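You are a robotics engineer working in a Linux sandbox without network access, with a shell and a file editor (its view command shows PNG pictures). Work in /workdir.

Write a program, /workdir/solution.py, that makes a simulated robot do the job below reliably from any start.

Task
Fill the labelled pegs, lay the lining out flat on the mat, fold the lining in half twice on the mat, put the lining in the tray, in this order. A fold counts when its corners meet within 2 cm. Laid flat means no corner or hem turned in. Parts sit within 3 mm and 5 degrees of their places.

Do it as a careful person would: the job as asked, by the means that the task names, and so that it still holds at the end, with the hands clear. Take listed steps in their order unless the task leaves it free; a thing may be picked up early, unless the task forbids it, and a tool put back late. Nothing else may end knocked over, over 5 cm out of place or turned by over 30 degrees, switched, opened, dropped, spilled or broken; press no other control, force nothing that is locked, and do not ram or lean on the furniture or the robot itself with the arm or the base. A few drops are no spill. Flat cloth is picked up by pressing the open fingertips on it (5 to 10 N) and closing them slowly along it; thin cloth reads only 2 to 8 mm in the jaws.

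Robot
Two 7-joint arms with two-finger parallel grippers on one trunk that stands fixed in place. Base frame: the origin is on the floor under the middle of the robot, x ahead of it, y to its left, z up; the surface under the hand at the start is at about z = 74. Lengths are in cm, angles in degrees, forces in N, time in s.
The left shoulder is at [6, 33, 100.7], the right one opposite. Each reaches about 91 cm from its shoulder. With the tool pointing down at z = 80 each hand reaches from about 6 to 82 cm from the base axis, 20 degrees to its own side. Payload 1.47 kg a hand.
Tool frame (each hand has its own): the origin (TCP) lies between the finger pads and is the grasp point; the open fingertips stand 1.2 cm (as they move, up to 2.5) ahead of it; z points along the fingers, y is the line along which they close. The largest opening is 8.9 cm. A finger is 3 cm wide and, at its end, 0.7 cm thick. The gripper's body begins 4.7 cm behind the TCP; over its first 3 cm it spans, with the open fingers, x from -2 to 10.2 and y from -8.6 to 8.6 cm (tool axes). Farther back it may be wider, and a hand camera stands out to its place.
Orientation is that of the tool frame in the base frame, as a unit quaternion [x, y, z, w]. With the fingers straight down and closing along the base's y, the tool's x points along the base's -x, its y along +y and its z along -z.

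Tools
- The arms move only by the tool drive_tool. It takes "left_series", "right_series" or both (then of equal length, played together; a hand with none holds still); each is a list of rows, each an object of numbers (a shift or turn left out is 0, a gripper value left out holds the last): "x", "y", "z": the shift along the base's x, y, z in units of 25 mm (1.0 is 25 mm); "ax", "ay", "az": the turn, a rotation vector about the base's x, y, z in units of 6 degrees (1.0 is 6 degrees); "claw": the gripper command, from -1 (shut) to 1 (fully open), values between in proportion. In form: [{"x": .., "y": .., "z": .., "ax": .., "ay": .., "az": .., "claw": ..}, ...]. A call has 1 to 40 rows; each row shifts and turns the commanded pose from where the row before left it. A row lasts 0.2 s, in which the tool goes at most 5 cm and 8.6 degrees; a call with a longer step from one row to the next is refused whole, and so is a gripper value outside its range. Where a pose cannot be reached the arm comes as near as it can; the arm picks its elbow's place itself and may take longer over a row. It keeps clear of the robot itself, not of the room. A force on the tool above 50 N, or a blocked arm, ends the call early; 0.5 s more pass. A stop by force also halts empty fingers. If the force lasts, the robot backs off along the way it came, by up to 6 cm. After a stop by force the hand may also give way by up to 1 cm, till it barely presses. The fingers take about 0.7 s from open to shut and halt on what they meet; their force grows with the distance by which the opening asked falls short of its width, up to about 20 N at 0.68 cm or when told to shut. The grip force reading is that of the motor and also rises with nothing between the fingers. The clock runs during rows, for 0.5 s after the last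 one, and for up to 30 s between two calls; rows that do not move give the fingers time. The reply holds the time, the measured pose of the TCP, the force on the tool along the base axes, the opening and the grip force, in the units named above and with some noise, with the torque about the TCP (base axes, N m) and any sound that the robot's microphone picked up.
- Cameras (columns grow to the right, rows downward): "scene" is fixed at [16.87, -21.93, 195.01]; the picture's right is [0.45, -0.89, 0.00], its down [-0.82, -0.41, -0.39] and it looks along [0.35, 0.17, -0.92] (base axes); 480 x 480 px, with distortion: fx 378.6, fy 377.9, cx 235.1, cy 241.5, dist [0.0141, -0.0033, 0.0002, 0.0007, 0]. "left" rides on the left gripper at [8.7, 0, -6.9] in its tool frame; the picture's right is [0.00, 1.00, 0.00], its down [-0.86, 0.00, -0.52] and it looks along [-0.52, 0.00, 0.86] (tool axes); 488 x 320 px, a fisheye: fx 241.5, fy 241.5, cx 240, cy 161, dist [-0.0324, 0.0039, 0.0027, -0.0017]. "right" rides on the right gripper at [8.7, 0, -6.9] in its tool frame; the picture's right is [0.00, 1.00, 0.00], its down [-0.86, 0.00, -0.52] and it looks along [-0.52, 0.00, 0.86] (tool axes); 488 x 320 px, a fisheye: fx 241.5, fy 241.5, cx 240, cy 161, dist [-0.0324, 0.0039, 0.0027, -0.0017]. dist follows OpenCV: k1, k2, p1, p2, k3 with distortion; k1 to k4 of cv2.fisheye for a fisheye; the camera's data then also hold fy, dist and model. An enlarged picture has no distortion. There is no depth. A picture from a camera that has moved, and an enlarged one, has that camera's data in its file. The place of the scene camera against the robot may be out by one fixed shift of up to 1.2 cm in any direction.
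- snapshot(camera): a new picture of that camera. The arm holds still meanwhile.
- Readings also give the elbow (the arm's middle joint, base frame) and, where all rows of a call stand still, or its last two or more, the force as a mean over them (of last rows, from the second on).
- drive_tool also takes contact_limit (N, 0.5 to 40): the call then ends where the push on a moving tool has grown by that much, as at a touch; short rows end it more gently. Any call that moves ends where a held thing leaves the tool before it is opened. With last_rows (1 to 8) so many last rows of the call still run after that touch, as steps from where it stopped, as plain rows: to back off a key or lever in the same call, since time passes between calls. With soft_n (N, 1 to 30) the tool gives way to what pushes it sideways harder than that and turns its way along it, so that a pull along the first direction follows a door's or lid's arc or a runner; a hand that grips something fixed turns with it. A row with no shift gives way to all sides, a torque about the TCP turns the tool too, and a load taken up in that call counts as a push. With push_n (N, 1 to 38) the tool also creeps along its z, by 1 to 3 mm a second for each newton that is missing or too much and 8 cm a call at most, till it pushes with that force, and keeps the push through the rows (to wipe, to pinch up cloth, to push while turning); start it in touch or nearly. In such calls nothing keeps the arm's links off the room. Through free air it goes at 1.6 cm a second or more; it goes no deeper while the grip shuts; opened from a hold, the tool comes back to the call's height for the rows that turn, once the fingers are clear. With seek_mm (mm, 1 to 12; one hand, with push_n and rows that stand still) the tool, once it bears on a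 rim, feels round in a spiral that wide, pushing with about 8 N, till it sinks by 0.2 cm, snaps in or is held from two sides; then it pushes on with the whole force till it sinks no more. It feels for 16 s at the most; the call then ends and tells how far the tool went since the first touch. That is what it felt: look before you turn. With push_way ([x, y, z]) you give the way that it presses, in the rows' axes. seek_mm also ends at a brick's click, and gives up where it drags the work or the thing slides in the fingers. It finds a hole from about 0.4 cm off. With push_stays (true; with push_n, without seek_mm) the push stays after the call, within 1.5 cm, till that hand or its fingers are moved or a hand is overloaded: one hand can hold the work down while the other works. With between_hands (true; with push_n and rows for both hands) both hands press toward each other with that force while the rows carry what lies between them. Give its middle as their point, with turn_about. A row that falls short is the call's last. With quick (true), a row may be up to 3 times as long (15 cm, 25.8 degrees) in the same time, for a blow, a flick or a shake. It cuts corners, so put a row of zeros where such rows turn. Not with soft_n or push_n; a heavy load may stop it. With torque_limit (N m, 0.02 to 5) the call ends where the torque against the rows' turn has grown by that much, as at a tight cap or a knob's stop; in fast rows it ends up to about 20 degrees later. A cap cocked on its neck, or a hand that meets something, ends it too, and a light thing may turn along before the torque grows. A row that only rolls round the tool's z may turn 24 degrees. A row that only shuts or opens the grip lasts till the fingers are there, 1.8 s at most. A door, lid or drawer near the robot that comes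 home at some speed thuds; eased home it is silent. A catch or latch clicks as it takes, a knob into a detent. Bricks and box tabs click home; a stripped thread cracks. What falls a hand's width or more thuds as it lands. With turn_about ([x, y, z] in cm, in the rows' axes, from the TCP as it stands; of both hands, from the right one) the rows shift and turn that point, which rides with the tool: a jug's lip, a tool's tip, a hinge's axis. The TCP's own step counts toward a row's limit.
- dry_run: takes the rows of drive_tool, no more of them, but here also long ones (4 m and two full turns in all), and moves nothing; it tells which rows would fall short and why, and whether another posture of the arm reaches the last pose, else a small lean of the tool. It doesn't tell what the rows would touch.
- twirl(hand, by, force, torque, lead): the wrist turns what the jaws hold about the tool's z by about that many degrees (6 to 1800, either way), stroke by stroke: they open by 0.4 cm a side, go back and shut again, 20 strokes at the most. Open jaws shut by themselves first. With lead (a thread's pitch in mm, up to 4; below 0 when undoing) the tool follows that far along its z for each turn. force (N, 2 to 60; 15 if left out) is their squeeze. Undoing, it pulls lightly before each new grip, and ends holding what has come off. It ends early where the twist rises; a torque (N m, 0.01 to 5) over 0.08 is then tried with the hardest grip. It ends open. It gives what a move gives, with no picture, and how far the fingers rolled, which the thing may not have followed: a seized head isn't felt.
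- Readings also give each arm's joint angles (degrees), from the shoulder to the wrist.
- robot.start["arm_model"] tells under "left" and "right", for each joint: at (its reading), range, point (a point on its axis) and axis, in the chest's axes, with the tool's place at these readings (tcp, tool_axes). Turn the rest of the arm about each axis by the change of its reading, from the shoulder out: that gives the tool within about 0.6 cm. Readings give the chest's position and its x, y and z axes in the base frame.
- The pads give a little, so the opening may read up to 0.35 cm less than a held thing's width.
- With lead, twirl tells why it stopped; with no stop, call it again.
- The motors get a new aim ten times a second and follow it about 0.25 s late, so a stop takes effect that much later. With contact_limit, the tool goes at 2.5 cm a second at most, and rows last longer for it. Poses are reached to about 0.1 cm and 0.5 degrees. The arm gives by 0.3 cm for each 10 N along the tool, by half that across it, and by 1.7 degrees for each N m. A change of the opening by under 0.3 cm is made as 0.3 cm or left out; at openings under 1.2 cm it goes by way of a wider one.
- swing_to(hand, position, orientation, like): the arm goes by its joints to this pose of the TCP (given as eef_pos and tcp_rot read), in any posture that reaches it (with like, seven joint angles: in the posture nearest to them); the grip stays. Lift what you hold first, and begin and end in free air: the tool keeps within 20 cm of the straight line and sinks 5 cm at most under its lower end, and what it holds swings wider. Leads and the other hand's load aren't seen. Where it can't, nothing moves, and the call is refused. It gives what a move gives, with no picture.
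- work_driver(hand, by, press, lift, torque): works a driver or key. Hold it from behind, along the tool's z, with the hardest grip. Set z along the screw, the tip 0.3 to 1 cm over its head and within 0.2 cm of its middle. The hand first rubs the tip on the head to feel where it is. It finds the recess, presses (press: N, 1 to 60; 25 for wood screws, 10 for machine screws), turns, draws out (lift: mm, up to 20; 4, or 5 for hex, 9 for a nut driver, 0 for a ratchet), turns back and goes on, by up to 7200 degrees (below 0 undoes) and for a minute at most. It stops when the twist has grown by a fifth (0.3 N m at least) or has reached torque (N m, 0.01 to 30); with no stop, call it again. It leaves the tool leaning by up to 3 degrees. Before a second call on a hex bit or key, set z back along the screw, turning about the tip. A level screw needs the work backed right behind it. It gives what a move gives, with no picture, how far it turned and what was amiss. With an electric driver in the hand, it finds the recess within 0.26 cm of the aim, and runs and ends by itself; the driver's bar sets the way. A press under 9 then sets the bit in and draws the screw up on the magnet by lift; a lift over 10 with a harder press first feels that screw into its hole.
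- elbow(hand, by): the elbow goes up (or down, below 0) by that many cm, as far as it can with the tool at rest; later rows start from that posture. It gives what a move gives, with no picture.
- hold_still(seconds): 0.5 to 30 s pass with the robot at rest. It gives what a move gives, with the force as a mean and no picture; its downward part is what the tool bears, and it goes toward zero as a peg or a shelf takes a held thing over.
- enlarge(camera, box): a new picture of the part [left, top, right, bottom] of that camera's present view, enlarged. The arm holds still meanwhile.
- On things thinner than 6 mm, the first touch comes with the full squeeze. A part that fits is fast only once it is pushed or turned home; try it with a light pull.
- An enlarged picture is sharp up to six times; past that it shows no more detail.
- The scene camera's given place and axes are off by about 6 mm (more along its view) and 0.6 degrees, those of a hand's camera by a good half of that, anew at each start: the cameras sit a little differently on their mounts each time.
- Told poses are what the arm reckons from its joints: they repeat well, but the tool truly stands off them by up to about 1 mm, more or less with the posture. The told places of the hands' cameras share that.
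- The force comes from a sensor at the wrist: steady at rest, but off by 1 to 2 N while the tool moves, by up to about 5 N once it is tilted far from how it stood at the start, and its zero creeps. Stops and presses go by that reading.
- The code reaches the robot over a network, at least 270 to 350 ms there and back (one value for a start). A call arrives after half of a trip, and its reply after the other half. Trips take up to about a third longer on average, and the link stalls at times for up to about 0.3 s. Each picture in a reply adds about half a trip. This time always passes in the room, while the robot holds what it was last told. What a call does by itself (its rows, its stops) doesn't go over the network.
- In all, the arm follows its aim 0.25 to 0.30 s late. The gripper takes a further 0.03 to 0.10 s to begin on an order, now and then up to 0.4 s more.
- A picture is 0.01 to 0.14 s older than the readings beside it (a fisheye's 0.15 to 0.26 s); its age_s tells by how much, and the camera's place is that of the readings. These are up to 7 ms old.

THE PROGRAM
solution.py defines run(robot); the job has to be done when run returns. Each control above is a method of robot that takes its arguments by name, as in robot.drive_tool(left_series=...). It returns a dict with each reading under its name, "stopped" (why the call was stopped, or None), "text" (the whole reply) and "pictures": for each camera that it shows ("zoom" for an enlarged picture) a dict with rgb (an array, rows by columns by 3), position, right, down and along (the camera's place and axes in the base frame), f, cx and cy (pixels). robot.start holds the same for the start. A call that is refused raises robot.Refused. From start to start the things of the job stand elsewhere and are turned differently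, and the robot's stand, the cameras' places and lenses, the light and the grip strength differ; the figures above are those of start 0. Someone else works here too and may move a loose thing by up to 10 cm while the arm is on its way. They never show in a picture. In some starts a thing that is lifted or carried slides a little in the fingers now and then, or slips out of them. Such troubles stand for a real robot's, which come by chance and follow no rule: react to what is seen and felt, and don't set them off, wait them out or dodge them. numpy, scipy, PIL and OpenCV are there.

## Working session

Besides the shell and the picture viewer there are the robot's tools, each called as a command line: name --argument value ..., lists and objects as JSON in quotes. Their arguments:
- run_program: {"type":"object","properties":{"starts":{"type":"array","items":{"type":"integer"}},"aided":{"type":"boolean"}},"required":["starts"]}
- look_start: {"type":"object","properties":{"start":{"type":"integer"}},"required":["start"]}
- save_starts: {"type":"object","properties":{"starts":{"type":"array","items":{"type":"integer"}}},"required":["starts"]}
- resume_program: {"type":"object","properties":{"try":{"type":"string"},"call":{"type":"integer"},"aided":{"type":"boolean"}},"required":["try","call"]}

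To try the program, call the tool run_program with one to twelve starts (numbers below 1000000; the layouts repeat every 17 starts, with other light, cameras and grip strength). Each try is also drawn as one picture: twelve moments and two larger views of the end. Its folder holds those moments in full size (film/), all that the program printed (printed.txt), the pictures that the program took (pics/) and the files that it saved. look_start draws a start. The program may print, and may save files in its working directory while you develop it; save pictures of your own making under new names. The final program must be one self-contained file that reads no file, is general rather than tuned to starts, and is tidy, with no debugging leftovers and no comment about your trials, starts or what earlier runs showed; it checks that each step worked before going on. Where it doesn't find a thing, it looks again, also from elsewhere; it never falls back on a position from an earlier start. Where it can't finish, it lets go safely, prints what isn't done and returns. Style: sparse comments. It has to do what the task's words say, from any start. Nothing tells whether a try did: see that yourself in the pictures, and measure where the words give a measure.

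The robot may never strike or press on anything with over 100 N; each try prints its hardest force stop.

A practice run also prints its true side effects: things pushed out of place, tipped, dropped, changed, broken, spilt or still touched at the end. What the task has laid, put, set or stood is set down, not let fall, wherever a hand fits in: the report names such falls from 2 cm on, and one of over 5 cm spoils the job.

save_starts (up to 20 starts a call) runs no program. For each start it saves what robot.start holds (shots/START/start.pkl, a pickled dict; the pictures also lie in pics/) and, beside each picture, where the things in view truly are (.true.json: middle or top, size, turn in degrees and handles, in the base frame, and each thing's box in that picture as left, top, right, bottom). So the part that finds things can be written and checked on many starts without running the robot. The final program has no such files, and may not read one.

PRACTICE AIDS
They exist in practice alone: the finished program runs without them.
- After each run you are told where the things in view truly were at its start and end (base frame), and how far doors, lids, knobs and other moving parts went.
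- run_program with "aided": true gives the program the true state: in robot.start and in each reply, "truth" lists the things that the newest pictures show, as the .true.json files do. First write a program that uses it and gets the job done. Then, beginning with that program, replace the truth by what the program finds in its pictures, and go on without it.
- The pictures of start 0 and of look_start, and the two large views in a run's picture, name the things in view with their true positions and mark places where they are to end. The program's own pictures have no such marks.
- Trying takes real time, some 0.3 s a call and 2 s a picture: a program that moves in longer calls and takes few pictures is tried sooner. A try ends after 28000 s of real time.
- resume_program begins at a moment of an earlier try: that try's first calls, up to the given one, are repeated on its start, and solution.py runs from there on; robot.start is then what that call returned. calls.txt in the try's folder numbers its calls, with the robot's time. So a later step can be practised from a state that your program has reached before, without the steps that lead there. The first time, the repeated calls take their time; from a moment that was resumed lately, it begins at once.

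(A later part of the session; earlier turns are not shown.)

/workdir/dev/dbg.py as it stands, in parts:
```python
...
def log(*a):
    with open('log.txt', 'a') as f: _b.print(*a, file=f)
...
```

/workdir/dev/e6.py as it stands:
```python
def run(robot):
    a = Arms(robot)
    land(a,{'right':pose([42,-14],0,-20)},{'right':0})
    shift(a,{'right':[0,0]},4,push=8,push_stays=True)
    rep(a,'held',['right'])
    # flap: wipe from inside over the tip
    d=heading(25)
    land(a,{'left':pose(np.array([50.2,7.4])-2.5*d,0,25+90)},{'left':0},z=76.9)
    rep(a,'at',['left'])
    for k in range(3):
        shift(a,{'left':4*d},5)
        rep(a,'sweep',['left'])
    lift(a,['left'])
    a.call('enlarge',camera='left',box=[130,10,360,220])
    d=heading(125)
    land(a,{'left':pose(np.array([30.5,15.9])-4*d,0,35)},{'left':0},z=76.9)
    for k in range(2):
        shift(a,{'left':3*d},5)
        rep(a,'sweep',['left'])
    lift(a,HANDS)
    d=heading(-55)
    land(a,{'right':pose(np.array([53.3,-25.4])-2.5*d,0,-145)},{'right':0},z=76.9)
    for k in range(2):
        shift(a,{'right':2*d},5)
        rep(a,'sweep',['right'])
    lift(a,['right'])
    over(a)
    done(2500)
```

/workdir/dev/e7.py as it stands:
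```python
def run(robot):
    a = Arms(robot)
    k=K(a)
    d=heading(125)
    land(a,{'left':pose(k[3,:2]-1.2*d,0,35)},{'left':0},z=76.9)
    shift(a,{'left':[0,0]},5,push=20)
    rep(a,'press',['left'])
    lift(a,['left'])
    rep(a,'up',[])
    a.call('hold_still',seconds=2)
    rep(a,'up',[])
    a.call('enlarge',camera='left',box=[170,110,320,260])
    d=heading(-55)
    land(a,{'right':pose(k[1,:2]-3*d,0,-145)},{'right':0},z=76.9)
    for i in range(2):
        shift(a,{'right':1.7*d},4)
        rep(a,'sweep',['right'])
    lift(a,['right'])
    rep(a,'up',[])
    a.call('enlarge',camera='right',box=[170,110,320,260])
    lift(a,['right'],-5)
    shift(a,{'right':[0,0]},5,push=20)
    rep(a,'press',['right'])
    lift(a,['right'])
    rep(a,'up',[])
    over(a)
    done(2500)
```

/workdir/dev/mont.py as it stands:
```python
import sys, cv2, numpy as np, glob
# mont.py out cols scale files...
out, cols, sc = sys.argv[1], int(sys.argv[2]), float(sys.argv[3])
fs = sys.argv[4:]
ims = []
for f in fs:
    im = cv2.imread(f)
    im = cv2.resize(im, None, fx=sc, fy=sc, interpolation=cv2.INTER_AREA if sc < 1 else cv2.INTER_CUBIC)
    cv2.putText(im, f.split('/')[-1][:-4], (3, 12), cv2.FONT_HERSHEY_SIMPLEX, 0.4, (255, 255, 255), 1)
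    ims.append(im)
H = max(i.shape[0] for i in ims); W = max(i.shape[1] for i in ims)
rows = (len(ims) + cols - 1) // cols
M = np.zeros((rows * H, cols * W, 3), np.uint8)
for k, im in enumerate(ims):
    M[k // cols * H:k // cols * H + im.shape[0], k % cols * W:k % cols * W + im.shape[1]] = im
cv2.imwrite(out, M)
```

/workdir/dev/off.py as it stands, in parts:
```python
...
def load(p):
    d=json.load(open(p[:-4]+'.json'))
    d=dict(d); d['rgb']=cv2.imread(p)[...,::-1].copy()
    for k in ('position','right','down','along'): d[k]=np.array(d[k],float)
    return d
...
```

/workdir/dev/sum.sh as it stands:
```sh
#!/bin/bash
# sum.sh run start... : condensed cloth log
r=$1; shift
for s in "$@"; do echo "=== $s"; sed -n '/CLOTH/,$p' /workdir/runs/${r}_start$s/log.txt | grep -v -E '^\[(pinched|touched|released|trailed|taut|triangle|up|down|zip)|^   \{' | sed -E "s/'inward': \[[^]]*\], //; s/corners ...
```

```bash
cd /workdir/dev; grep -n -i -B3 -A12 "sweep" e6.py e7.py | cut -c1-220 | head -90; cd ..; for s in 0 1 3 4 5 7 8 9 11 12; do ls runs/049_start$s/pics/*zoom.png | head -1; done > tmp/z.txt; python3 dev/mont.py tmp/m.png 5 0.6 $(cat tmp/z.txt); cat tmp/z.txt; python3 -c "
import cv2; print(cv2.imread('tmp/m.png').shape)"
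```

```text
e6.py-9-    rep(a,'at',['left'])
e6.py-10-    for k in range(3):
e6.py-11-        shift(a,{'left':4*d},5)
e6.py:12:        rep(a,'sweep',['left'])
e6.py-13-    lift(a,['left'])
e6.py-14-    a.call('enlarge',camera='left',box=[130,10,360,220])
e6.py-15-    d=heading(125)
e6.py-16-    land(a,{'left':pose(np.array([30.5,15.9])-4*d,0,35)},{'left':0},z=76.9)
e6.py-17-    for k in range(2):
e6.py-18-        shift(a,{'left':3*d},5)
e6.py:19:        rep(a,'sweep',['left'])
e6.py-20-    lift(a,HANDS)
e6.py-21-    d=heading(-55)
e6.py-22-    land(a,{'right':pose(np.array([53.3,-25.4])-2.5*d,0,-145)},{'right':0},z=76.9)
e6.py-23-    for k in range(2):
e6.py-24-        shift(a,{'right':2*d},5)
e6.py:25:        rep(a,'sweep',['right'])
e6.py-26-    lift(a,['right'])
e6.py-27-    over(a)
e6.py-28-    done(2500)
--
e7.py-14-    land(a,{'right':pose(k[1,:2]-3*d,0,-145)},{'right':0},z=76.9)
e7.py-15-    for i in range(2):
e7.py-16-        shift(a,{'right':1.7*d},4)
e7.py:17:        rep(a,'sweep',['right'])
e7.py-18-    lift(a,['right'])
e7.py-19-    rep(a,'up',[])
e7.py-20-    a.call('enlarge',camera='right',box=[170,110,320,260])
e7.py-21-    lift(a,['right'],-5)
e7.py-22-    shift(a,{'right':[0,0]},5,push=20)
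e7.py-23-    rep(a,'press',['right'])
e7.py-24-    lift(a,['right'])
e7.py-25-    rep(a,'up',[])
e7.py-26-    over(a)
e7.py-27-    done(2500)
runs/049_start0/pics/209_zoom.png
runs/049_start1/pics/175_zoom.png
runs/049_start3/pics/206_zoom.png
runs/049_start4/pics/218_zoom.png
runs/049_start5/pics/225_zoom.png
runs/049_start7/pics/212_zoom.png
runs/049_start8/pics/171_zoom.png
runs/049_start9/pics/207_zoom.png
runs/049_start11/pics/244_zoom.png
runs/049_start12/pics/191_zoom.png
(586, 1465, 3)
```

```bash
cd /workdir; python3 dev/mont.py tmp/m.png 4 0.9 $(cat tmp/z.txt); dev/sum.sh 049 0 1 3 5 7 8 9 11 12 | grep -E "===|LOOK|share|OPEN|HEM|TROUBLE|FAILED" | cut -c1-150 | head -90
```

```text
=== 0
[LOOK] t254.4  [[54.2,32.3,74.1],[47.8,23.9,75.5],[66.3,27.6,74.1],[61.6,40.4,74.1]] 0.24
  share 0.258 off [13.5 16.  16.  12.4] plain 1 [47, 70, 5, 32, 95, 126, 101, 64]
OPEN
[LOOK] t354.9  [[23.4,13.6,74.1],[24.5,-20.9,74.1],[51.1,-17.0,74.1],[54.7,14.4,74.1]] 0.88
  share 0.896 off [1.8 3.2 2.3 2.5] plain 2 [29, 45, 12, 44]
OPEN
[LOOK] t455.5  [[23.9,17.4,74.1],[20.7,-18.7,66.3],[44.8,-27.1,74.9],[55.6,10.6,74.3]] 0.9
  share 0.885 off [4.8 3.7 1.  0.2] plain 4 [12, 7, 5, 13, 62, 89]
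[LOOK] t486.8  [[25.2,15.1,74.1],[24.9,-24.4,74.1],[57.3,-24.1,74.1],[56.1,9.8,74.1]] 0.98
  share 0.984 off [0.7 1.8 2.8 0.4] plain 4 [6, 15, 14, 73, 5]
[LOOK] t499.4  [[25.1,15.0,74.1],[25.6,-24.2,74.1],[58.2,-23.2,74.2],[56.2,10.5,74.1]] 0.98
  share 0.996 off [0.5 1.6 2.1 0.3] plain 4 [5, 16, 11, 87, 11]
[LOOK] t530.1  [[24.3,9.6,74.1],[22.8,-23.6,74.1],[54.1,-24.5,74.7],[51.2,12.2,74.1]] 0.88
  share 0.885 off [2.8 1.2 2.1 3.3] plain 3 [11, 35, 60, 55, 102, 30]
OPEN
TROUBLE the lining is not in the fingers
FAILED the lining does not lie flat
=== 1
[LOOK] t194.5  [[51.1,24.7,74.1],[47.3,11.3,76.0],[65.6,21.2,74.1],[57.8,33.4,74.1]] 0.25
  share 0.261 off [13.8 12.6 14.  16.1] plain 1 [117, 49, 47, 42, 69, 53, 93, 5]
OPEN
[LOOK] t297.6  [[55.3,8.6,74.1],[23.7,13.0,74.1],[20.0,-18.0,69.9],[45.3,-22.3,74.3]] 0.82
  share 0.811 off [4.4 4.4 4.  3.9] plain 4 [51, 17, 11, 30, 10]
OPEN
[LOOK] t402.3  [[37.8,-29.4,74.1],[53.4,5.5,74.1],[23.8,16.2,74.9],[19.9,-15.8,62.3]] 0.79
  share 0.777 off [8.8 7.1 2.3 0.9] plain 4 [22, 22, 7, 14, 86]
[LOOK] t434.3  [[55.3,-21.0,74.1],[58.3,11.1,74.1],[26.1,14.7,74.6],[25.9,-23.3,76.4]] 0.91
  share 0.926 off [1.5 2.9 2.5 0.5] plain 3 [89, 45, 20, 14, 7]
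TROUBLE the lining is not in the fingers
[LOOK] t460.2  [[55.4,-20.9,74.1],[56.8,-5.8,74.8],[39.9,-4.2,76.5],[26.7,-18.7,76.5]] 0.43
  share 0.441 off [ 8.1 12.5 11.3 13. ] plain 2 [66, 38, 29, 18, 99, 78, 117, 51, 21]
OPEN
TROUBLE the lining is not in the fingers
[LOOK] t554.5  [[47.8,-24.8,76.9],[39.3,-15.1,74.1],[45.2,2.4,74.1],[46.3,-24.2,74.3]] 0.2
  share 0.201 off [14.7 12.5 16.9 15.4] plain 2 [23, 68, 112, 35, 47, 90, 35]
OPEN
FAILED the lining does not lie flat
=== 3
[LOOK] t236.6  [[46.0,21.7,74.1],[41.8,11.9,75.5],[58.5,20.6,74.1],[52.6,33.5,74.1]] 0.28
  share 0.283 off [13.7 13.  12.6 13.4] plain 3 [151, 42, 36, 11, 77, 7, 24]
OPEN
[LOOK] t338.0  [[22.5,14.6,75.0],[23.5,-20.9,75.0],[39.3,-23.0,74.3],[54.6,9.2,74.1]] 0.81
  share 0.849 off [5.8 6.4 3.  1.1] plain 2 [84, 71, 26, 46, 9, 10, 127, 155, 85]
[LOOK] t374.4  [[27.1,16.0,74.1],[23.7,-22.6,75.8],[55.2,-24.4,74.6],[55.4,14.9,74.1]] 0.95
  share 0.98 off [0.1 0.2 1.7 1.9] plain 4 [15, 6, 26, 25]
[LOOK] t387.6  [[25.2,16.4,74.7],[22.5,-22.2,75.6],[54.0,-24.6,74.6],[55.7,14.8,74.1]] 0.98
  share 1.016 off [0.  0.3 0.8 0.7] plain 4 [18, 7, 19, 15]
FAILED the lining is out of reach
=== 5
[LOOK] t182.1  [[47.2,23.8,74.1],[44.7,9.4,75.7],[61.7,19.9,74.1],[51.0,29.6,74.1]] 0.26
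  share 0.274 off [14.  11.8 15.7 14.8] plain 3 [107, 30, 41, 13, 62, 33, 31, 71]
OPEN
TROUBLE the lining is out of reach
[LOOK] t229.4  [[50.5,31.5,75.9],[45.2,40.8,74.2],[40.7,23.8,74.1],[40.1,11.7,74.2]] 0.28
  share 0.284 off [15.1 11.9 14.6 11.1] plain 2 [8, 44, 54, 69, 34]
OPEN
TROUBLE the lining is not in the fingers
[LOOK] t314.9  [[32.5,0.9,74.1],[52.5,-22.7,74.1],[39.3,-3.3,74.1],[50.6,23.7,74.2]] 0.59
  share 0.584 off [ 9.7 15.2  2.6  8.4] plain 3 [25, 49, 54, 6, 38]
OPEN
[LOOK] t408.6  [[23.3,18.1,74.1],[20.3,-18.9,65.8],[43.3,-27.2,75.5],[54.0,10.1,74.2]] 0.88
  share 0.856 off [5.9 4.4 2.  0.7] plain 4 [20, 10, 6, 13, 95, 115]
[LOOK] t441.2  [[26.1,15.3,74.1],[25.5,-23.3,75.3],[56.7,-22.1,75.0],[55.9,12.0,74.1]] 0.95
  share 0.939 off [1.4 3.8 4.5 0.4] plain 3 [20, 7, 44, 130, 9]
[LOOK] t473.9  [[23.9,8.7,74.1],[25.1,-17.6,74.1],[52.6,-23.6,74.9],[54.7,12.3,74.5]] 0.84
  share 0.835 off [4.7 3.1 3.  4.8] plain 3 [9, 43, 56, 18, 14]
FAILED the lining does not lie flat
=== 7
[LOOK] t187.0  [[54.8,20.4,74.1],[49.1,11.4,75.3],[68.8,13.7,74.1],[61.6,31.1,74.1]] 0.26
  share 0.262 off [14.3 12.7 14.1 16.2] plain 1 [49, 39, 15, 83, 6, 84, 128, 152]
OPEN
[LOOK] t295.1  [[21.0,-25.5,74.3],[54.8,-28.2,74.1],[54.4,-25.1,76.7],[31.6,3.2,75.4]] 0.53
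  share 0.559 off [ 6.6  9.7 15.9  6.2] plain 3 [7, 135, 33, 25, 53, 14]
OPEN
[LOOK] t393.8  [[23.6,14.2,74.1],[31.6,-19.3,74.6],[41.6,-28.7,75.1],[54.4,6.1,75.0]] 0.76
  share 0.79 off [7.9 6.  2.1 0.7] plain 4 [19, 121, 4, 9, 27, 75, 61]
[LOOK] t426.5  [[25.4,15.9,74.5],[24.8,-23.4,74.1],[57.0,-23.4,74.8],[56.5,9.4,74.1]] 0.94
  share 0.983 off [0.7 1.7 3.  0.9] plain 4 [8, 16, 28, 73, 7]
[LOOK] t440.7  [[25.6,16.0,74.5],[25.8,-23.2,74.1],[58.0,-22.2,74.7],[56.8,10.2,74.1]] 0.94
  share 0.977 off [0.7 2.  3.1 0.8] plain 4 [6, 13, 23, 68, 6]
[LOOK] t473.0  [[25.3,8.7,74.1],[25.1,-20.4,74.1],[53.7,-24.7,74.8],[55.8,12.1,74.8]] 0.88
  share 0.922 off [3.3 0.8 1.3 2.6] plain 3 [56, 13, 76, 31, 25]
OPEN
FAILED the lining does not lie flat
=== 8
[LOOK] t183.2  [[50.8,27.0,74.1],[45.5,14.3,75.6],[64.7,20.9,74.1],[58.5,33.0,74.1]] 0.26
  share 0.259 off [13.8 13.  14.9 14.1] plain 1 [53, 40, 5, 117, 81, 93, 37]
OPEN
[LOOK] t290.0  [[28.6,10.0,74.1],[20.7,-25.0,74.0],[52.0,-30.0,74.1],[58.0,2.3,74.1]] 0.88
```

View /workdir/tmp/m.png

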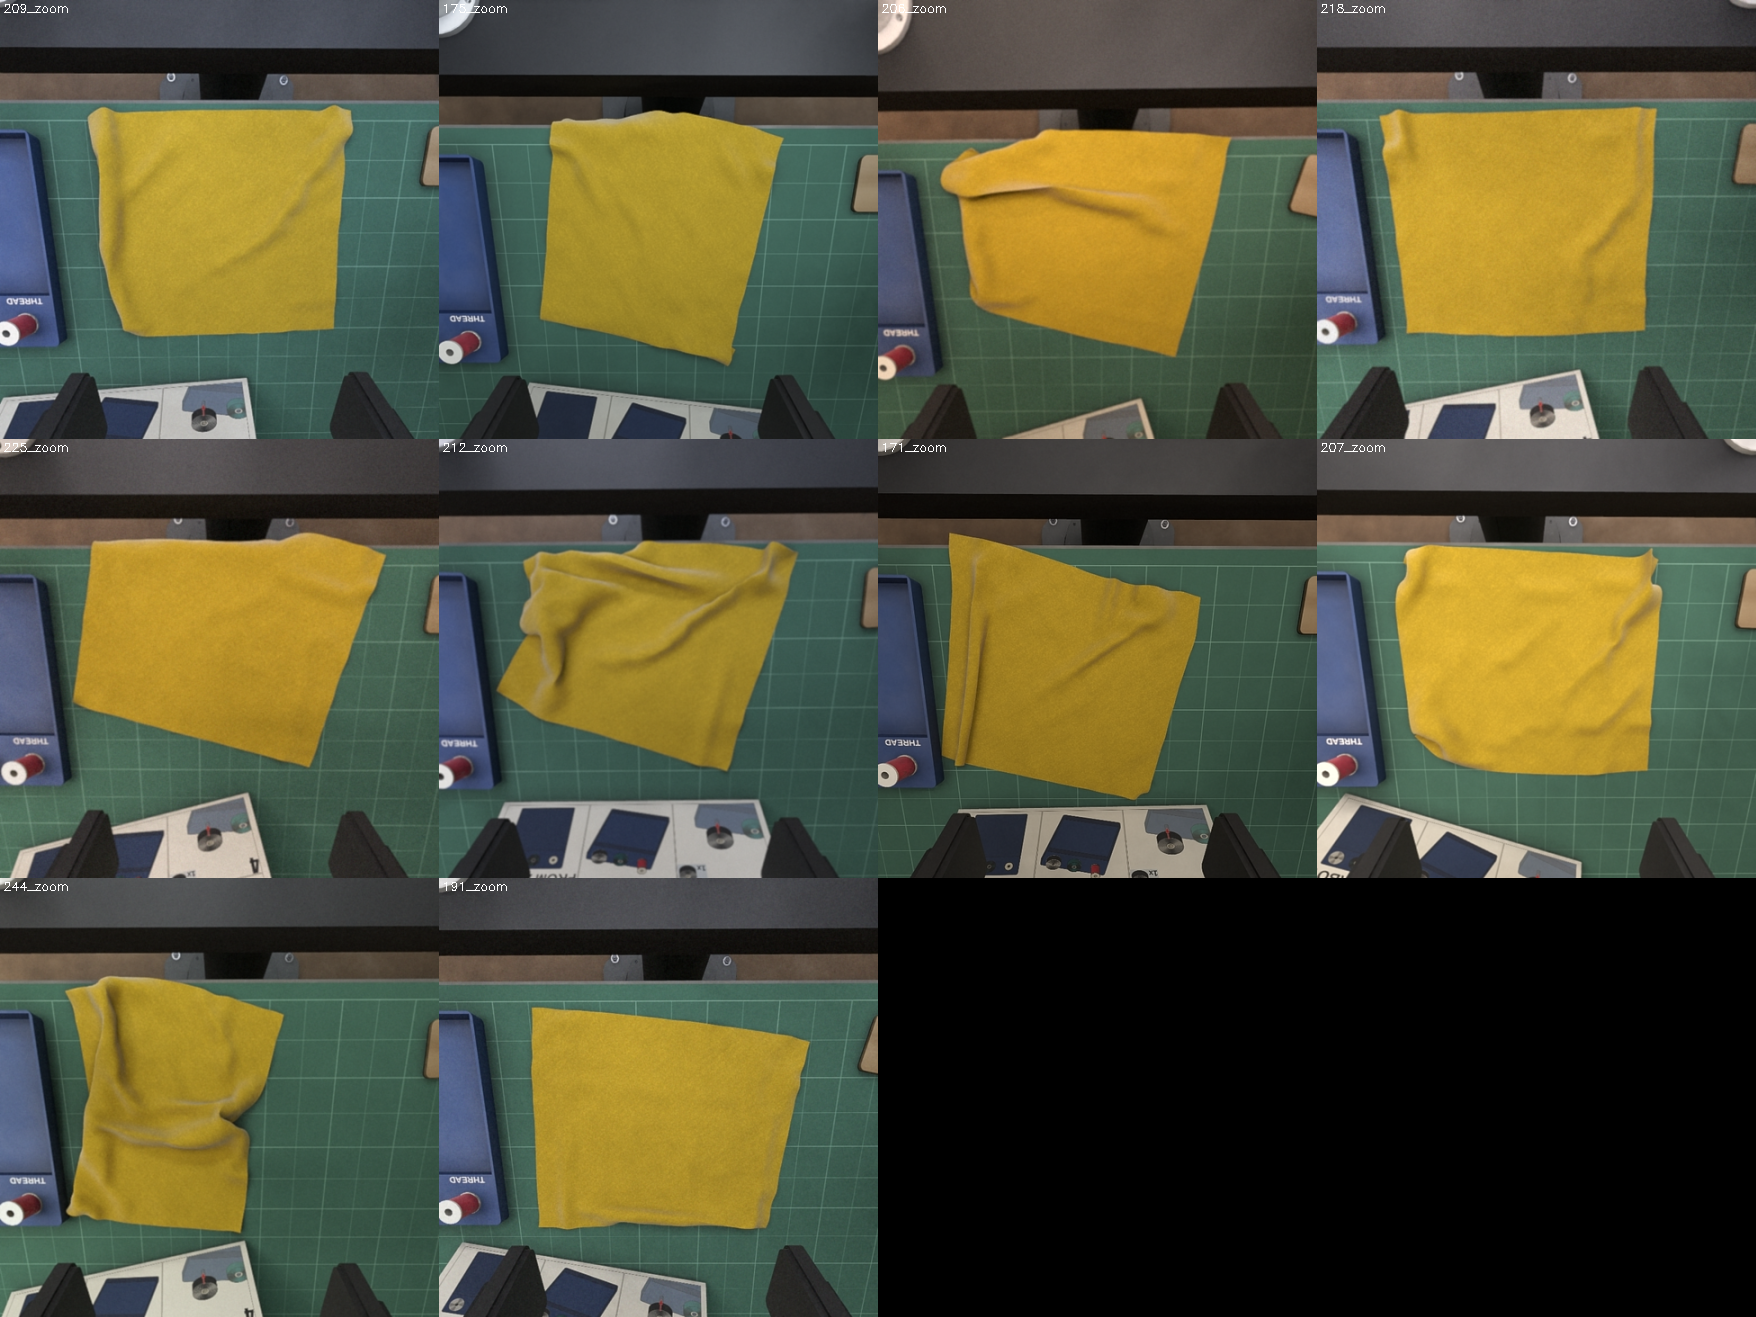

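```bash
cd /workdir; for s in 0 1 3 4 5 7 8 9 11 12; do echo "== $s"; sed -n '/CLOTH/,$p' runs/049_start$s/log.txt | grep -E "^gap|^   \{|triangle|hem gap" | sed -E "s/'inward': \[[^]]*\], //; s/'//g; s/ r[0-9]+ / /" | cut -c1-120 | head -7; done; grep -n "snapshot" runs/049_start0/calls.txt | sed -n 20,32p | cut -c1-100
```

```text
== 0
gap 39.4
   {tip: [55.6, 23.2], angle: 84.8, crooked: 0.03, runs: [5.6, 12.2]} 6 44.9
   {tip: [32.9, 4.4], angle: 92.6, crooked: 0.03, runs: [12.2, 6.8]} 7 32.9
[triangle] t320.0  [[33.9,4.3,74.1],[52.9,-22.9,74.4],[44.0,2.3,74.1],[56.2,22.8,74.1]] 0.6
hem gap 28.2
gap 45.8
   {tip: [58.3, 15.6], angle: 131.7, crooked: 0.04, runs: [7.2, 12.2]} 48 37.4
== 1
gap 41.9
   {tip: [54.0, 18.5], angle: 121.8, crooked: 0.04, runs: [5.0, 6.0]} 42 40.5
   {tip: [48.6, 21.9], angle: 134.5, crooked: 0.04, runs: [4.8, 4.6]} 61 44.2
   {tip: [44.1, 21.6], angle: 101.1, crooked: 0.04, runs: [5.2, 5.0]} 25 44.5
   {tip: [31.0, -5.5], angle: 88.9, crooked: 0.03, runs: [12.2, 12.2]} 4 27.5
[triangle] t261.5  [[44.5,21.7,74.1],[31.5,-5.7,74.2],[53.1,-23.9,76.8],[39.5,5.2,74.4]] 0.48
hem gap 28.4
== 3
gap 43.1
   {tip: [34.3, 5.6], angle: 91.2, crooked: 0.02, runs: [11.2, 12.2]} 5 33.0
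[triangle] t302.6  [[34.3,5.8,74.1],[53.4,-23.5,75.7],[39.9,-9.9,74.1],[62.2,19.2,74.1]] 0.5
hem gap 30.7
== 4
gap 46.5
   {tip: [39.6, 5.6], angle: 166.5, crooked: 0.12, runs: [7.2, 6.2]} 90 22.3
   {tip: [32.9, 15.2], angle: 93.3, crooked: 0.03, runs: [11.6, 12.2]} 8 34.0
[triangle] t335.6  [[33.8,15.3,74.1],[52.9,-13.0,76.2],[39.8,6.0,74.1],[58.9,34.5,74.1]] 0.55
hem gap 29.8
== 5
gap 43.1
   {tip: [58.7, 14.8], angle: 134.6, crooked: 0.05, runs: [7.6, 12.2]} 51 36.1
   {tip: [50.8, 24.7], angle: 79.9, crooked: 0.03, runs: [12.2, 12.2]} 11 45.6
   {tip: [30.2, 1.1], angle: 99.9, crooked: 0.06, runs: [4.2, 11.4]} 21 31.7
[triangle] t291.6  [[32.0,1.9,74.4],[51.8,-22.4,74.6],[39.3,-3.2,74.1],[51.0,23.9,74.2]] 0.59
gap 45.4
   {tip: [30.3, 7.9], angle: 93.5, crooked: 0.02, runs: [10.2, 12.2]} 7 36.6
== 7
gap 37.8
   {tip: [56.2, 16.7], angle: 96.8, crooked: 0.11, runs: [3.8, 4.0]} 37 39.0
   {tip: [53.3, 16.8], angle: 133.2, crooked: 0.17, runs: [11.0, 3.6]} 68 39.0
   {tip: [33.8, 3.4], angle: 94.5, crooked: 0.03, runs: [10.2, 12.2]} 9 32.0
[triangle] t247.8  [[34.2,3.5,74.8],[53.3,-23.5,76.5],[53.1,-22.1,79.3],[56.8,13.3,74.1]] 0.42
hem gap 27.2
gap 36.9
== 8
gap 39.0
   {tip: [55.8, 19.3], angle: 42.5, crooked: 0.12, runs: [4.0, 4.6]} 71 41.0
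   {tip: [31.2, -1.5], angle: 89.5, crooked: 0.03, runs: [12.2, 8.0]} 5 29.7
[triangle] t247.2  [[57.2,15.3,74.5],[31.8,-1.6,74.1],[53.6,-22.9,74.4],[40.3,5.2,74.2]] 0.5
hem gap 27.0
gap 45.4
   {tip: [34.5, -9.8], angle: 128.7, crooked: 0.08, runs: [8.2, 4.2]} 52 22.0
== 9
gap 37.5
   {tip: [24.4, 5.9], angle: 89.9, crooked: 0.03, runs: [12.2, 12.2]} 5 33.6
   {tip: [56.4, 22.0], angle: 121.3, crooked: 0.05, runs: [12.2, 9.0]} 38 33.9
   {tip: [41.2, 32.4], angle: 91.0, crooked: 0.02, runs: [12.2, 12.2]} 5 45.7
[triangle] t320.4  [[25.4,6.0,74.3],[55.6,-12.4,75.3],[41.4,8.9,74.1],[42.1,32.2,74.1]] 0.67
hem gap 29.8
gap 40.0
== 11
gap 30.6
   {tip: [47.4, 10.4], angle: 138.1, crooked: 0.04, runs: [12.2, 9.2]} 54 32.6
   {tip: [32.2, -0.5], angle: 89.6, crooked: 0.02, runs: [10.6, 12.2]} 4 29.7
[triangle] t370.9  [[32.3,-0.3,74.2],[52.7,-24.7,77.7],[52.2,-4.9,74.1],[54.1,9.0,74.1]] 0.47
hem gap 25.4
gap 39.3
   {tip: [34.3, 10.3], angle: 91.8, crooked: 0.03, runs: [12.2, 12.2]} 7 37.2
== 12
gap 29.5
   {tip: [56.3, 2.6], angle: 138.4, crooked: 0.05, runs: [4.0, 7.0]} 59 24.1
   {tip: [53.5, 7.1], angle: 176.6, crooked: 0.14, runs: [4.4, 4.2]} 116 28.5
   {tip: [50.1, 12.7], angle: 96.9, crooked: 0.09, runs: [4.6, 11.0]} 19 34.2
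   {tip: [42.8, 12.1], angle: 109.6, crooked: 0.06, runs: [4.4, 5.8]} 34 35.0
   {tip: [41.5, 3.1], angle: 147.4, crooked: 0.1, runs: [3.8, 9.4]} 74 27.0
[triangle] t273.0  [[43.3,12.0,74.1],[51.0,-22.7,75.1],[41.7,-9.7,74.1],[41.8,4.1,75.1]] 0.34
111:111 204.6 s snapshot
120:120 221.6 s snapshot
126:126 231.6 s snapshot
128:128 233.8 s snapshot
136:136 250.9 s snapshot
138:138 254.7 s snapshot
146:146 279.4 s snapshot
158:158 320.3 s snapshot
171:171 355.2 s snapshot
181:181 385.9 s snapshot
193:193 416.2 s snapshot
206:206 454.2 s snapshot
208:208 455.8 s snapshot
```

```bash
cd /workdir; cat runs/049_start0/pics/194_left.json | head -c 600; echo; cat > dev/picat.py <<'E'
import sys,glob,json,re
# picat.py run tag start... : the last hand picture taken before each log line with this tag
run,tag=sys.argv[1:3]
for s in sys.argv[3:]:
    d=f'/workdir/runs/{run}_start{s}'
    pics=[(json.load(open(p))['time_s'],p[:-5]+'.png') for p in sorted(glob.glob(d+'/pics/*.json')) if 'true' not in p]
    for m in re.finditer(r'\['+tag+r'\] t([0-9.]+)',open(d+'/log.txt').read()):
        t=float(m.group(1)); c=[p for tt,p in pics if tt<=t+0.06]
        if c: print(c[-1])
E
python3 dev/picat.py 049 triangle 0 1 3 4 5 7 8 9 11 12 > tmp/z.txt; wc -l tmp/z.txt; python3 dev/mont.py tmp/m.png 4 0.9 $(head -20 tmp/z.txt)
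```

```text
{"position": [39.97, 6.46, 113.0], "right": [-0.0032, 1.0, -0.003], "down": [0.9636, 0.0038, 0.2676], "along": [0.2676, -0.0019, -0.9636], "f": 241.5, "cx": 240.0, "cy": 161.0, "fy": 241.5, "dist": [-0.0324, 0.0039, 0.0027, -0.0017], "model": "fisheye", "age_s": 0.223}
0 tmp/z.txtTraceback (most recent call last):
  File "/workdir/dev/picat.py", line 6, in <module>
    pics=[(json.load(open(p))['time_s'],p[:-5]+'.png') for p in sorted(glob.glob(d+'/pics/*.json')) if 'true' not in p]
           ~~~~~~~~~~~~~~~~~~^^^^^^^^^^
KeyError: 'time_s'
Traceback (most recent call last):
  File "/workdir/dev/mont.py", line 11, in <module>
    H = max(i.shape[0] for i in ims); W = max(i.shape[1] for i in ims)
ValueError: max() iterable argument is empty
```

View /workdir/tmp/m.png

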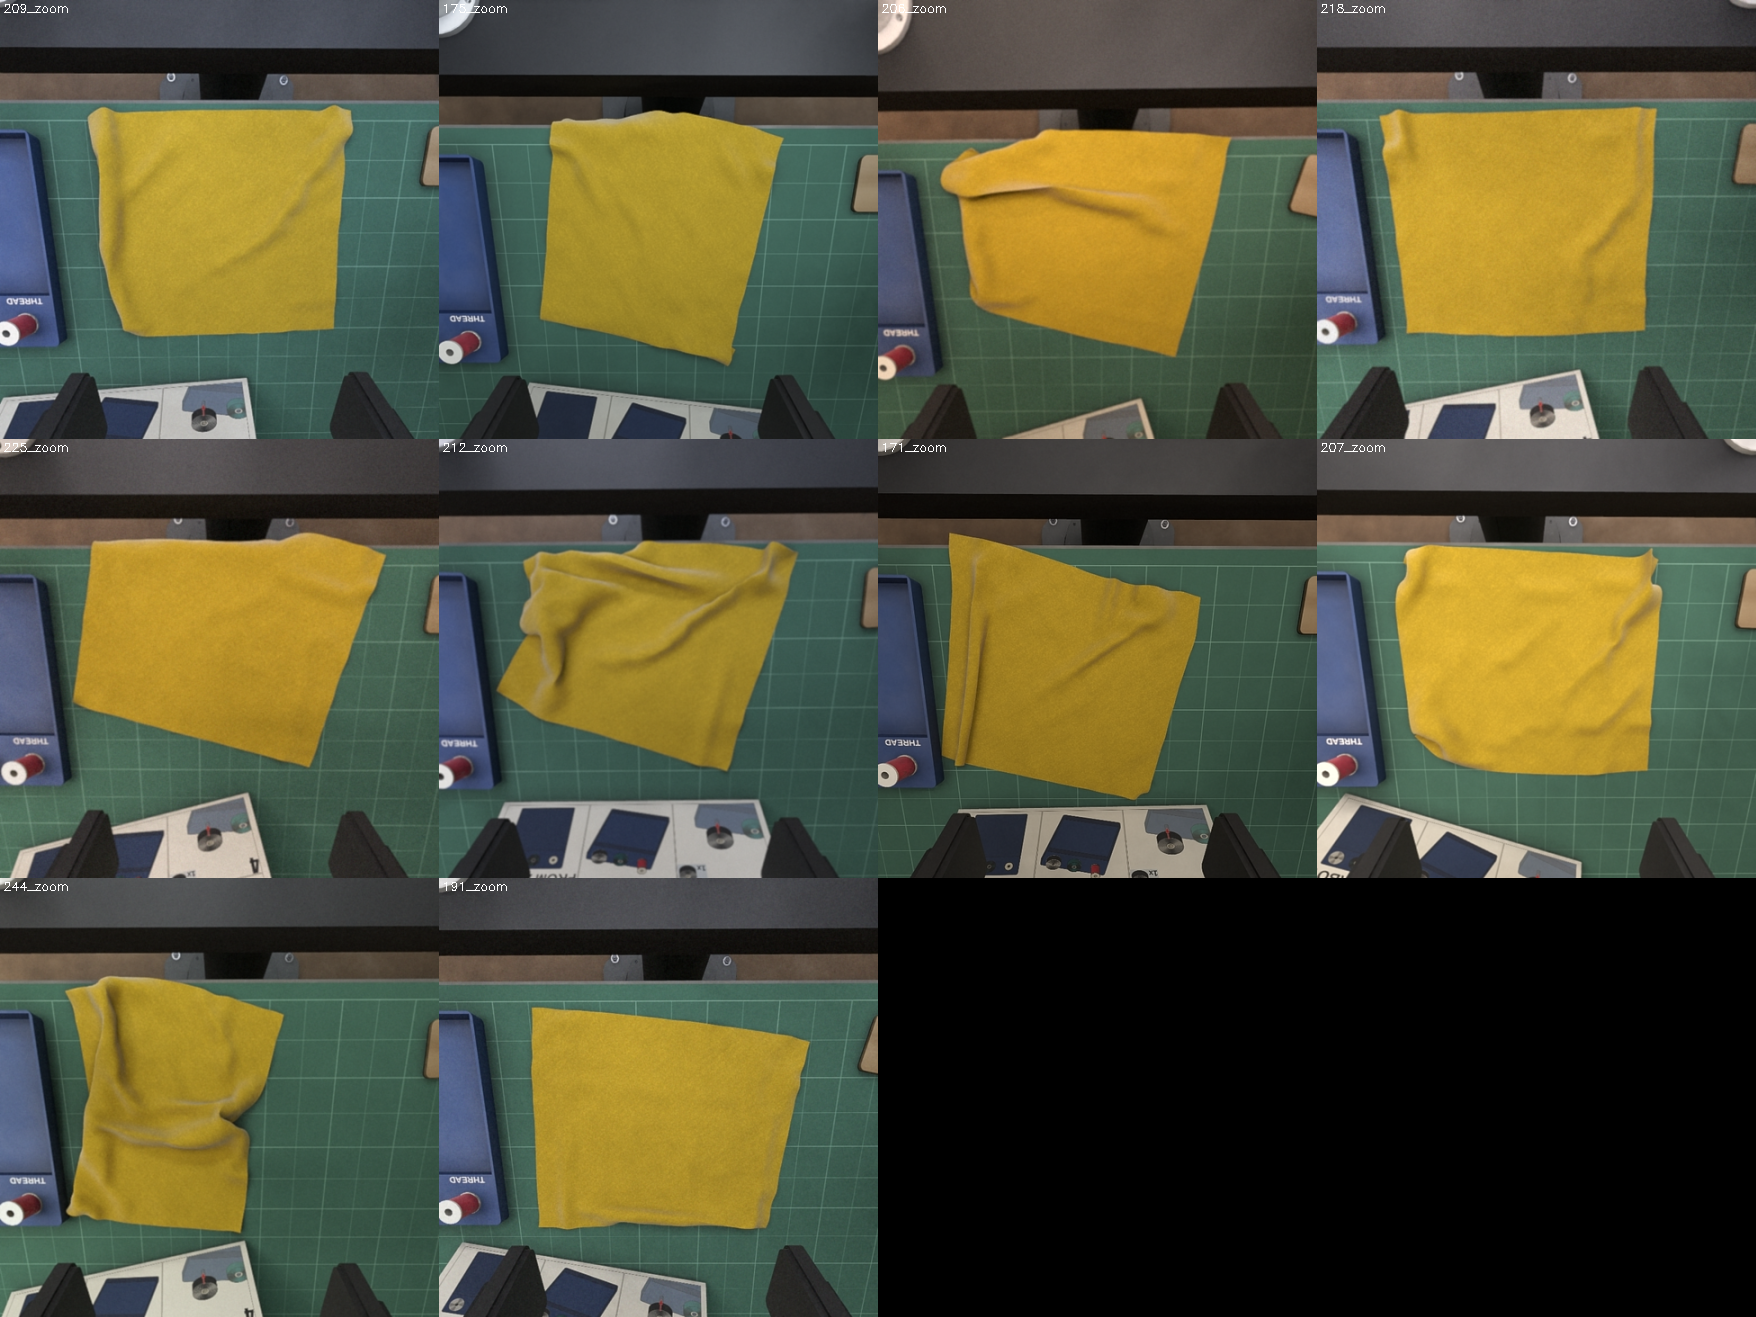

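```bash
cd /workdir; cat > dev/picat.py <<'E'
import sys,glob,json,re
# picat.py run tag start... : the last picture taken before each log line with this tag
run,tag=sys.argv[1:3]
for s in sys.argv[3:]:
    d=f'/workdir/runs/{run}_start{s}'
    files=[p for p in sorted(glob.glob(d+'/pics/*.png'), key=lambda p:int(p.split('/')[-1].split('_')[0])) if not p.split('/')[-1].startswith('000_')]
    calls=[(float(l.split()[1]),l.split()[3]) for l in open(d+'/calls.txt') if re.search('snapshot|enlarge',l)]
    pics=list(zip(calls[::-1],files[::-1]))[::-1]
    for m in re.finditer(r'\[?'+tag+r'\]? t ?([0-9.]+)',open(d+'/log.txt').read()):
        t=float(m.group(1)); c=[p for (tt,k),p in pics if tt<=t+0.6]
        if c: print(c[-1])
E
python3 dev/picat.py 049 triangle 0 1 3 4 5 7 8 9 11 12 > tmp/z.txt; wc -l tmp/z.txt; python3 dev/mont.py tmp/m.png 4 0.8 $(head -16 tmp/z.txt) && head -16 tmp/z.txt | tr '\n' ' ' | sed 's#/workdir/runs/049_##g'
```

```text
25 tmp/z.txt
start0/pics/194_left.png start0/pics/233_left.png start1/pics/157_left.png start1/pics/200_left.png start1/pics/271_left.png start1/pics/306_left.png start3/pics/188_left.png start4/pics/203_left.png start5/pics/175_left.png start5/pics/209_left.png start7/pics/156_left.png start7/pics/196_left.png start7/pics/273_left.png start8/pics/155_left.png start8/pics/196_left.png start8/pics/209_left.png 
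```

View /workdir/tmp/m.png

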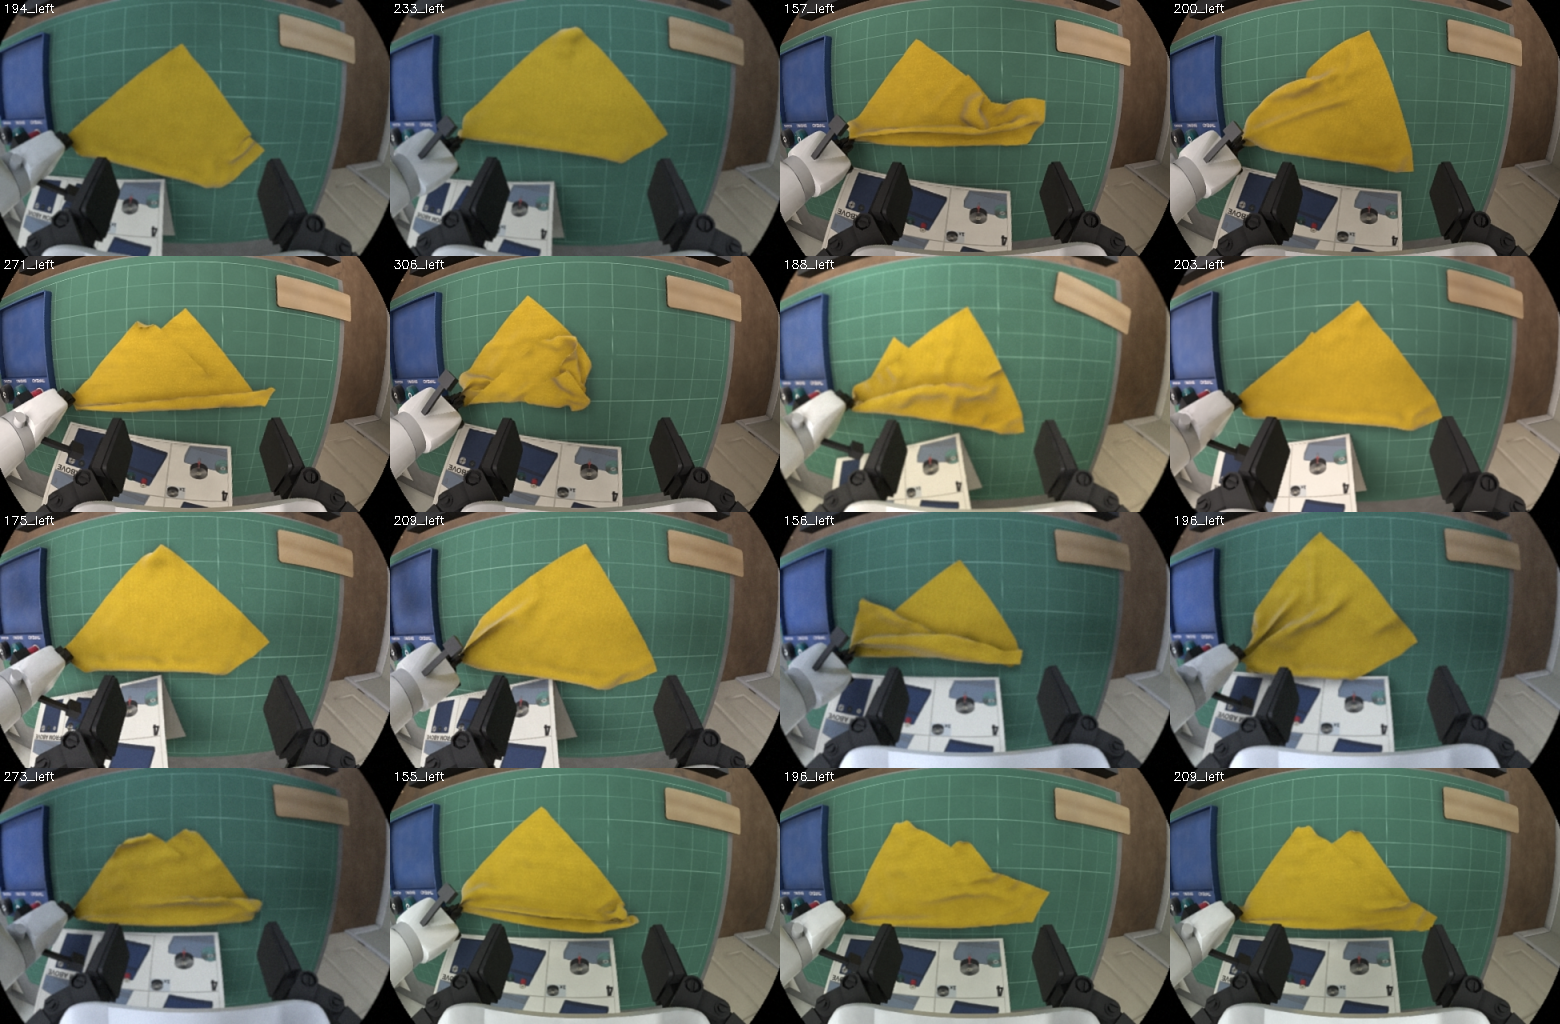

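```bash
cd /workdir; python3 - <<'E'
import json,glob,numpy as np
seen=set()
for p in sorted(glob.glob('runs/*_start*/pics/000_scene.json'))+glob.glob('shots/*/pics/000_scene.json'):
    d=json.load(open(p)); k=tuple(np.round(d['position']))
    if k in seen or 'runs/0' in p and int(p[5:8])>49: continue
    seen.add(k); print(p.split('/')[1], np.round(d['position']), np.round(d['along'],2), round(d['f']), d.get('model'))
E
python3 dev/mont.py tmp/m.png 6 0.55 $(for s in 0 1 2 3 4 5 6 7 8 9 10 11 12 13 14 15 16; do echo shots/$s/pics/000_scene.png; done)
```

```text
002_start0 [ 17. -22. 195.] [ 0.35  0.17 -0.92] 379 radial
008_start3 [ -4. -14. 225.] [ 0.38  0.06 -0.93] 550 radial
008_start4 [ 18. -75. 169.] [ 0.34  0.53 -0.78] 483 radial
008_start7 [  4. -94. 146.] [ 0.48  0.67 -0.57] 417 radial
008_start8 [ -7.  86. 112.] [ 0.6  -0.72 -0.34] 599 radial
009_start15 [ -4. -90. 150.] [ 0.51  0.58 -0.64] 442 radial
009_start5 [ 37. -87. 168.] [ 0.15  0.64 -0.76] 442 radial
042_start17 [  8. -15. 192.] [ 0.41  0.09 -0.91] 420 radial
042_start18 [ -1.  -2. 229.] [ 0.32 -0.02 -0.95] 610 radial
042_start19 [  5. -89. 156.] [ 0.46  0.62 -0.64] 424 radial
042_start20 [ 17. -23. 195.] [ 0.31  0.14 -0.94] 403 radial
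042_start21 [  3. -85. 150.] [ 0.46  0.61 -0.64] 455 radial
042_start22 [  28. -109.  132.] [ 0.25  0.85 -0.47] 378 radial
042_start23 [ 16.  21. 204.] [ 0.24 -0.14 -0.96] 465 radial
042_start24 [ -4.  88. 109.] [ 0.57 -0.77 -0.3 ] 568 radial
042_start26 [ 48.  97. 147.] [-0.01 -0.78 -0.63] 346 radial
042_start28 [  8. -19. 197.] [ 0.31  0.09 -0.95] 429 radial
042_start31 [-47. 129. 126.] [ 0.61 -0.73 -0.3 ] 648 radial
042_start33 [-68. 134. 148.] [ 0.63 -0.69 -0.36] 648 radial
043_start1 [ -1.  89. 113.] [ 0.52 -0.78 -0.33] 542 radial
043_start11 [ 38. -99. 158.] [ 0.12  0.71 -0.69] 419 radial
044_start10 [  22. -103.  143.] [ 0.32  0.76 -0.57] 413 radial
044_start14 [-66. 106. 199.] [ 0.59 -0.49 -0.64] 648 radial
044_start2 [   1. -145.  116.] [ 0.42  0.88 -0.22] 565 radial
044_start6 [ 13. 104. 207.] [ 0.24 -0.58 -0.78] 616 radial
044_start9 [  5. 100. 116.] [ 0.41 -0.83 -0.37] 420 radial
047_start12 [ 16.   7. 198.] [ 0.23 -0.1  -0.97] 454 radial
13 [ 15. -16. 198.] [ 0.35  0.1  -0.93] 423 radial
16 [  16. -145.  114.] [ 0.3   0.93 -0.2 ] 545 radial
```

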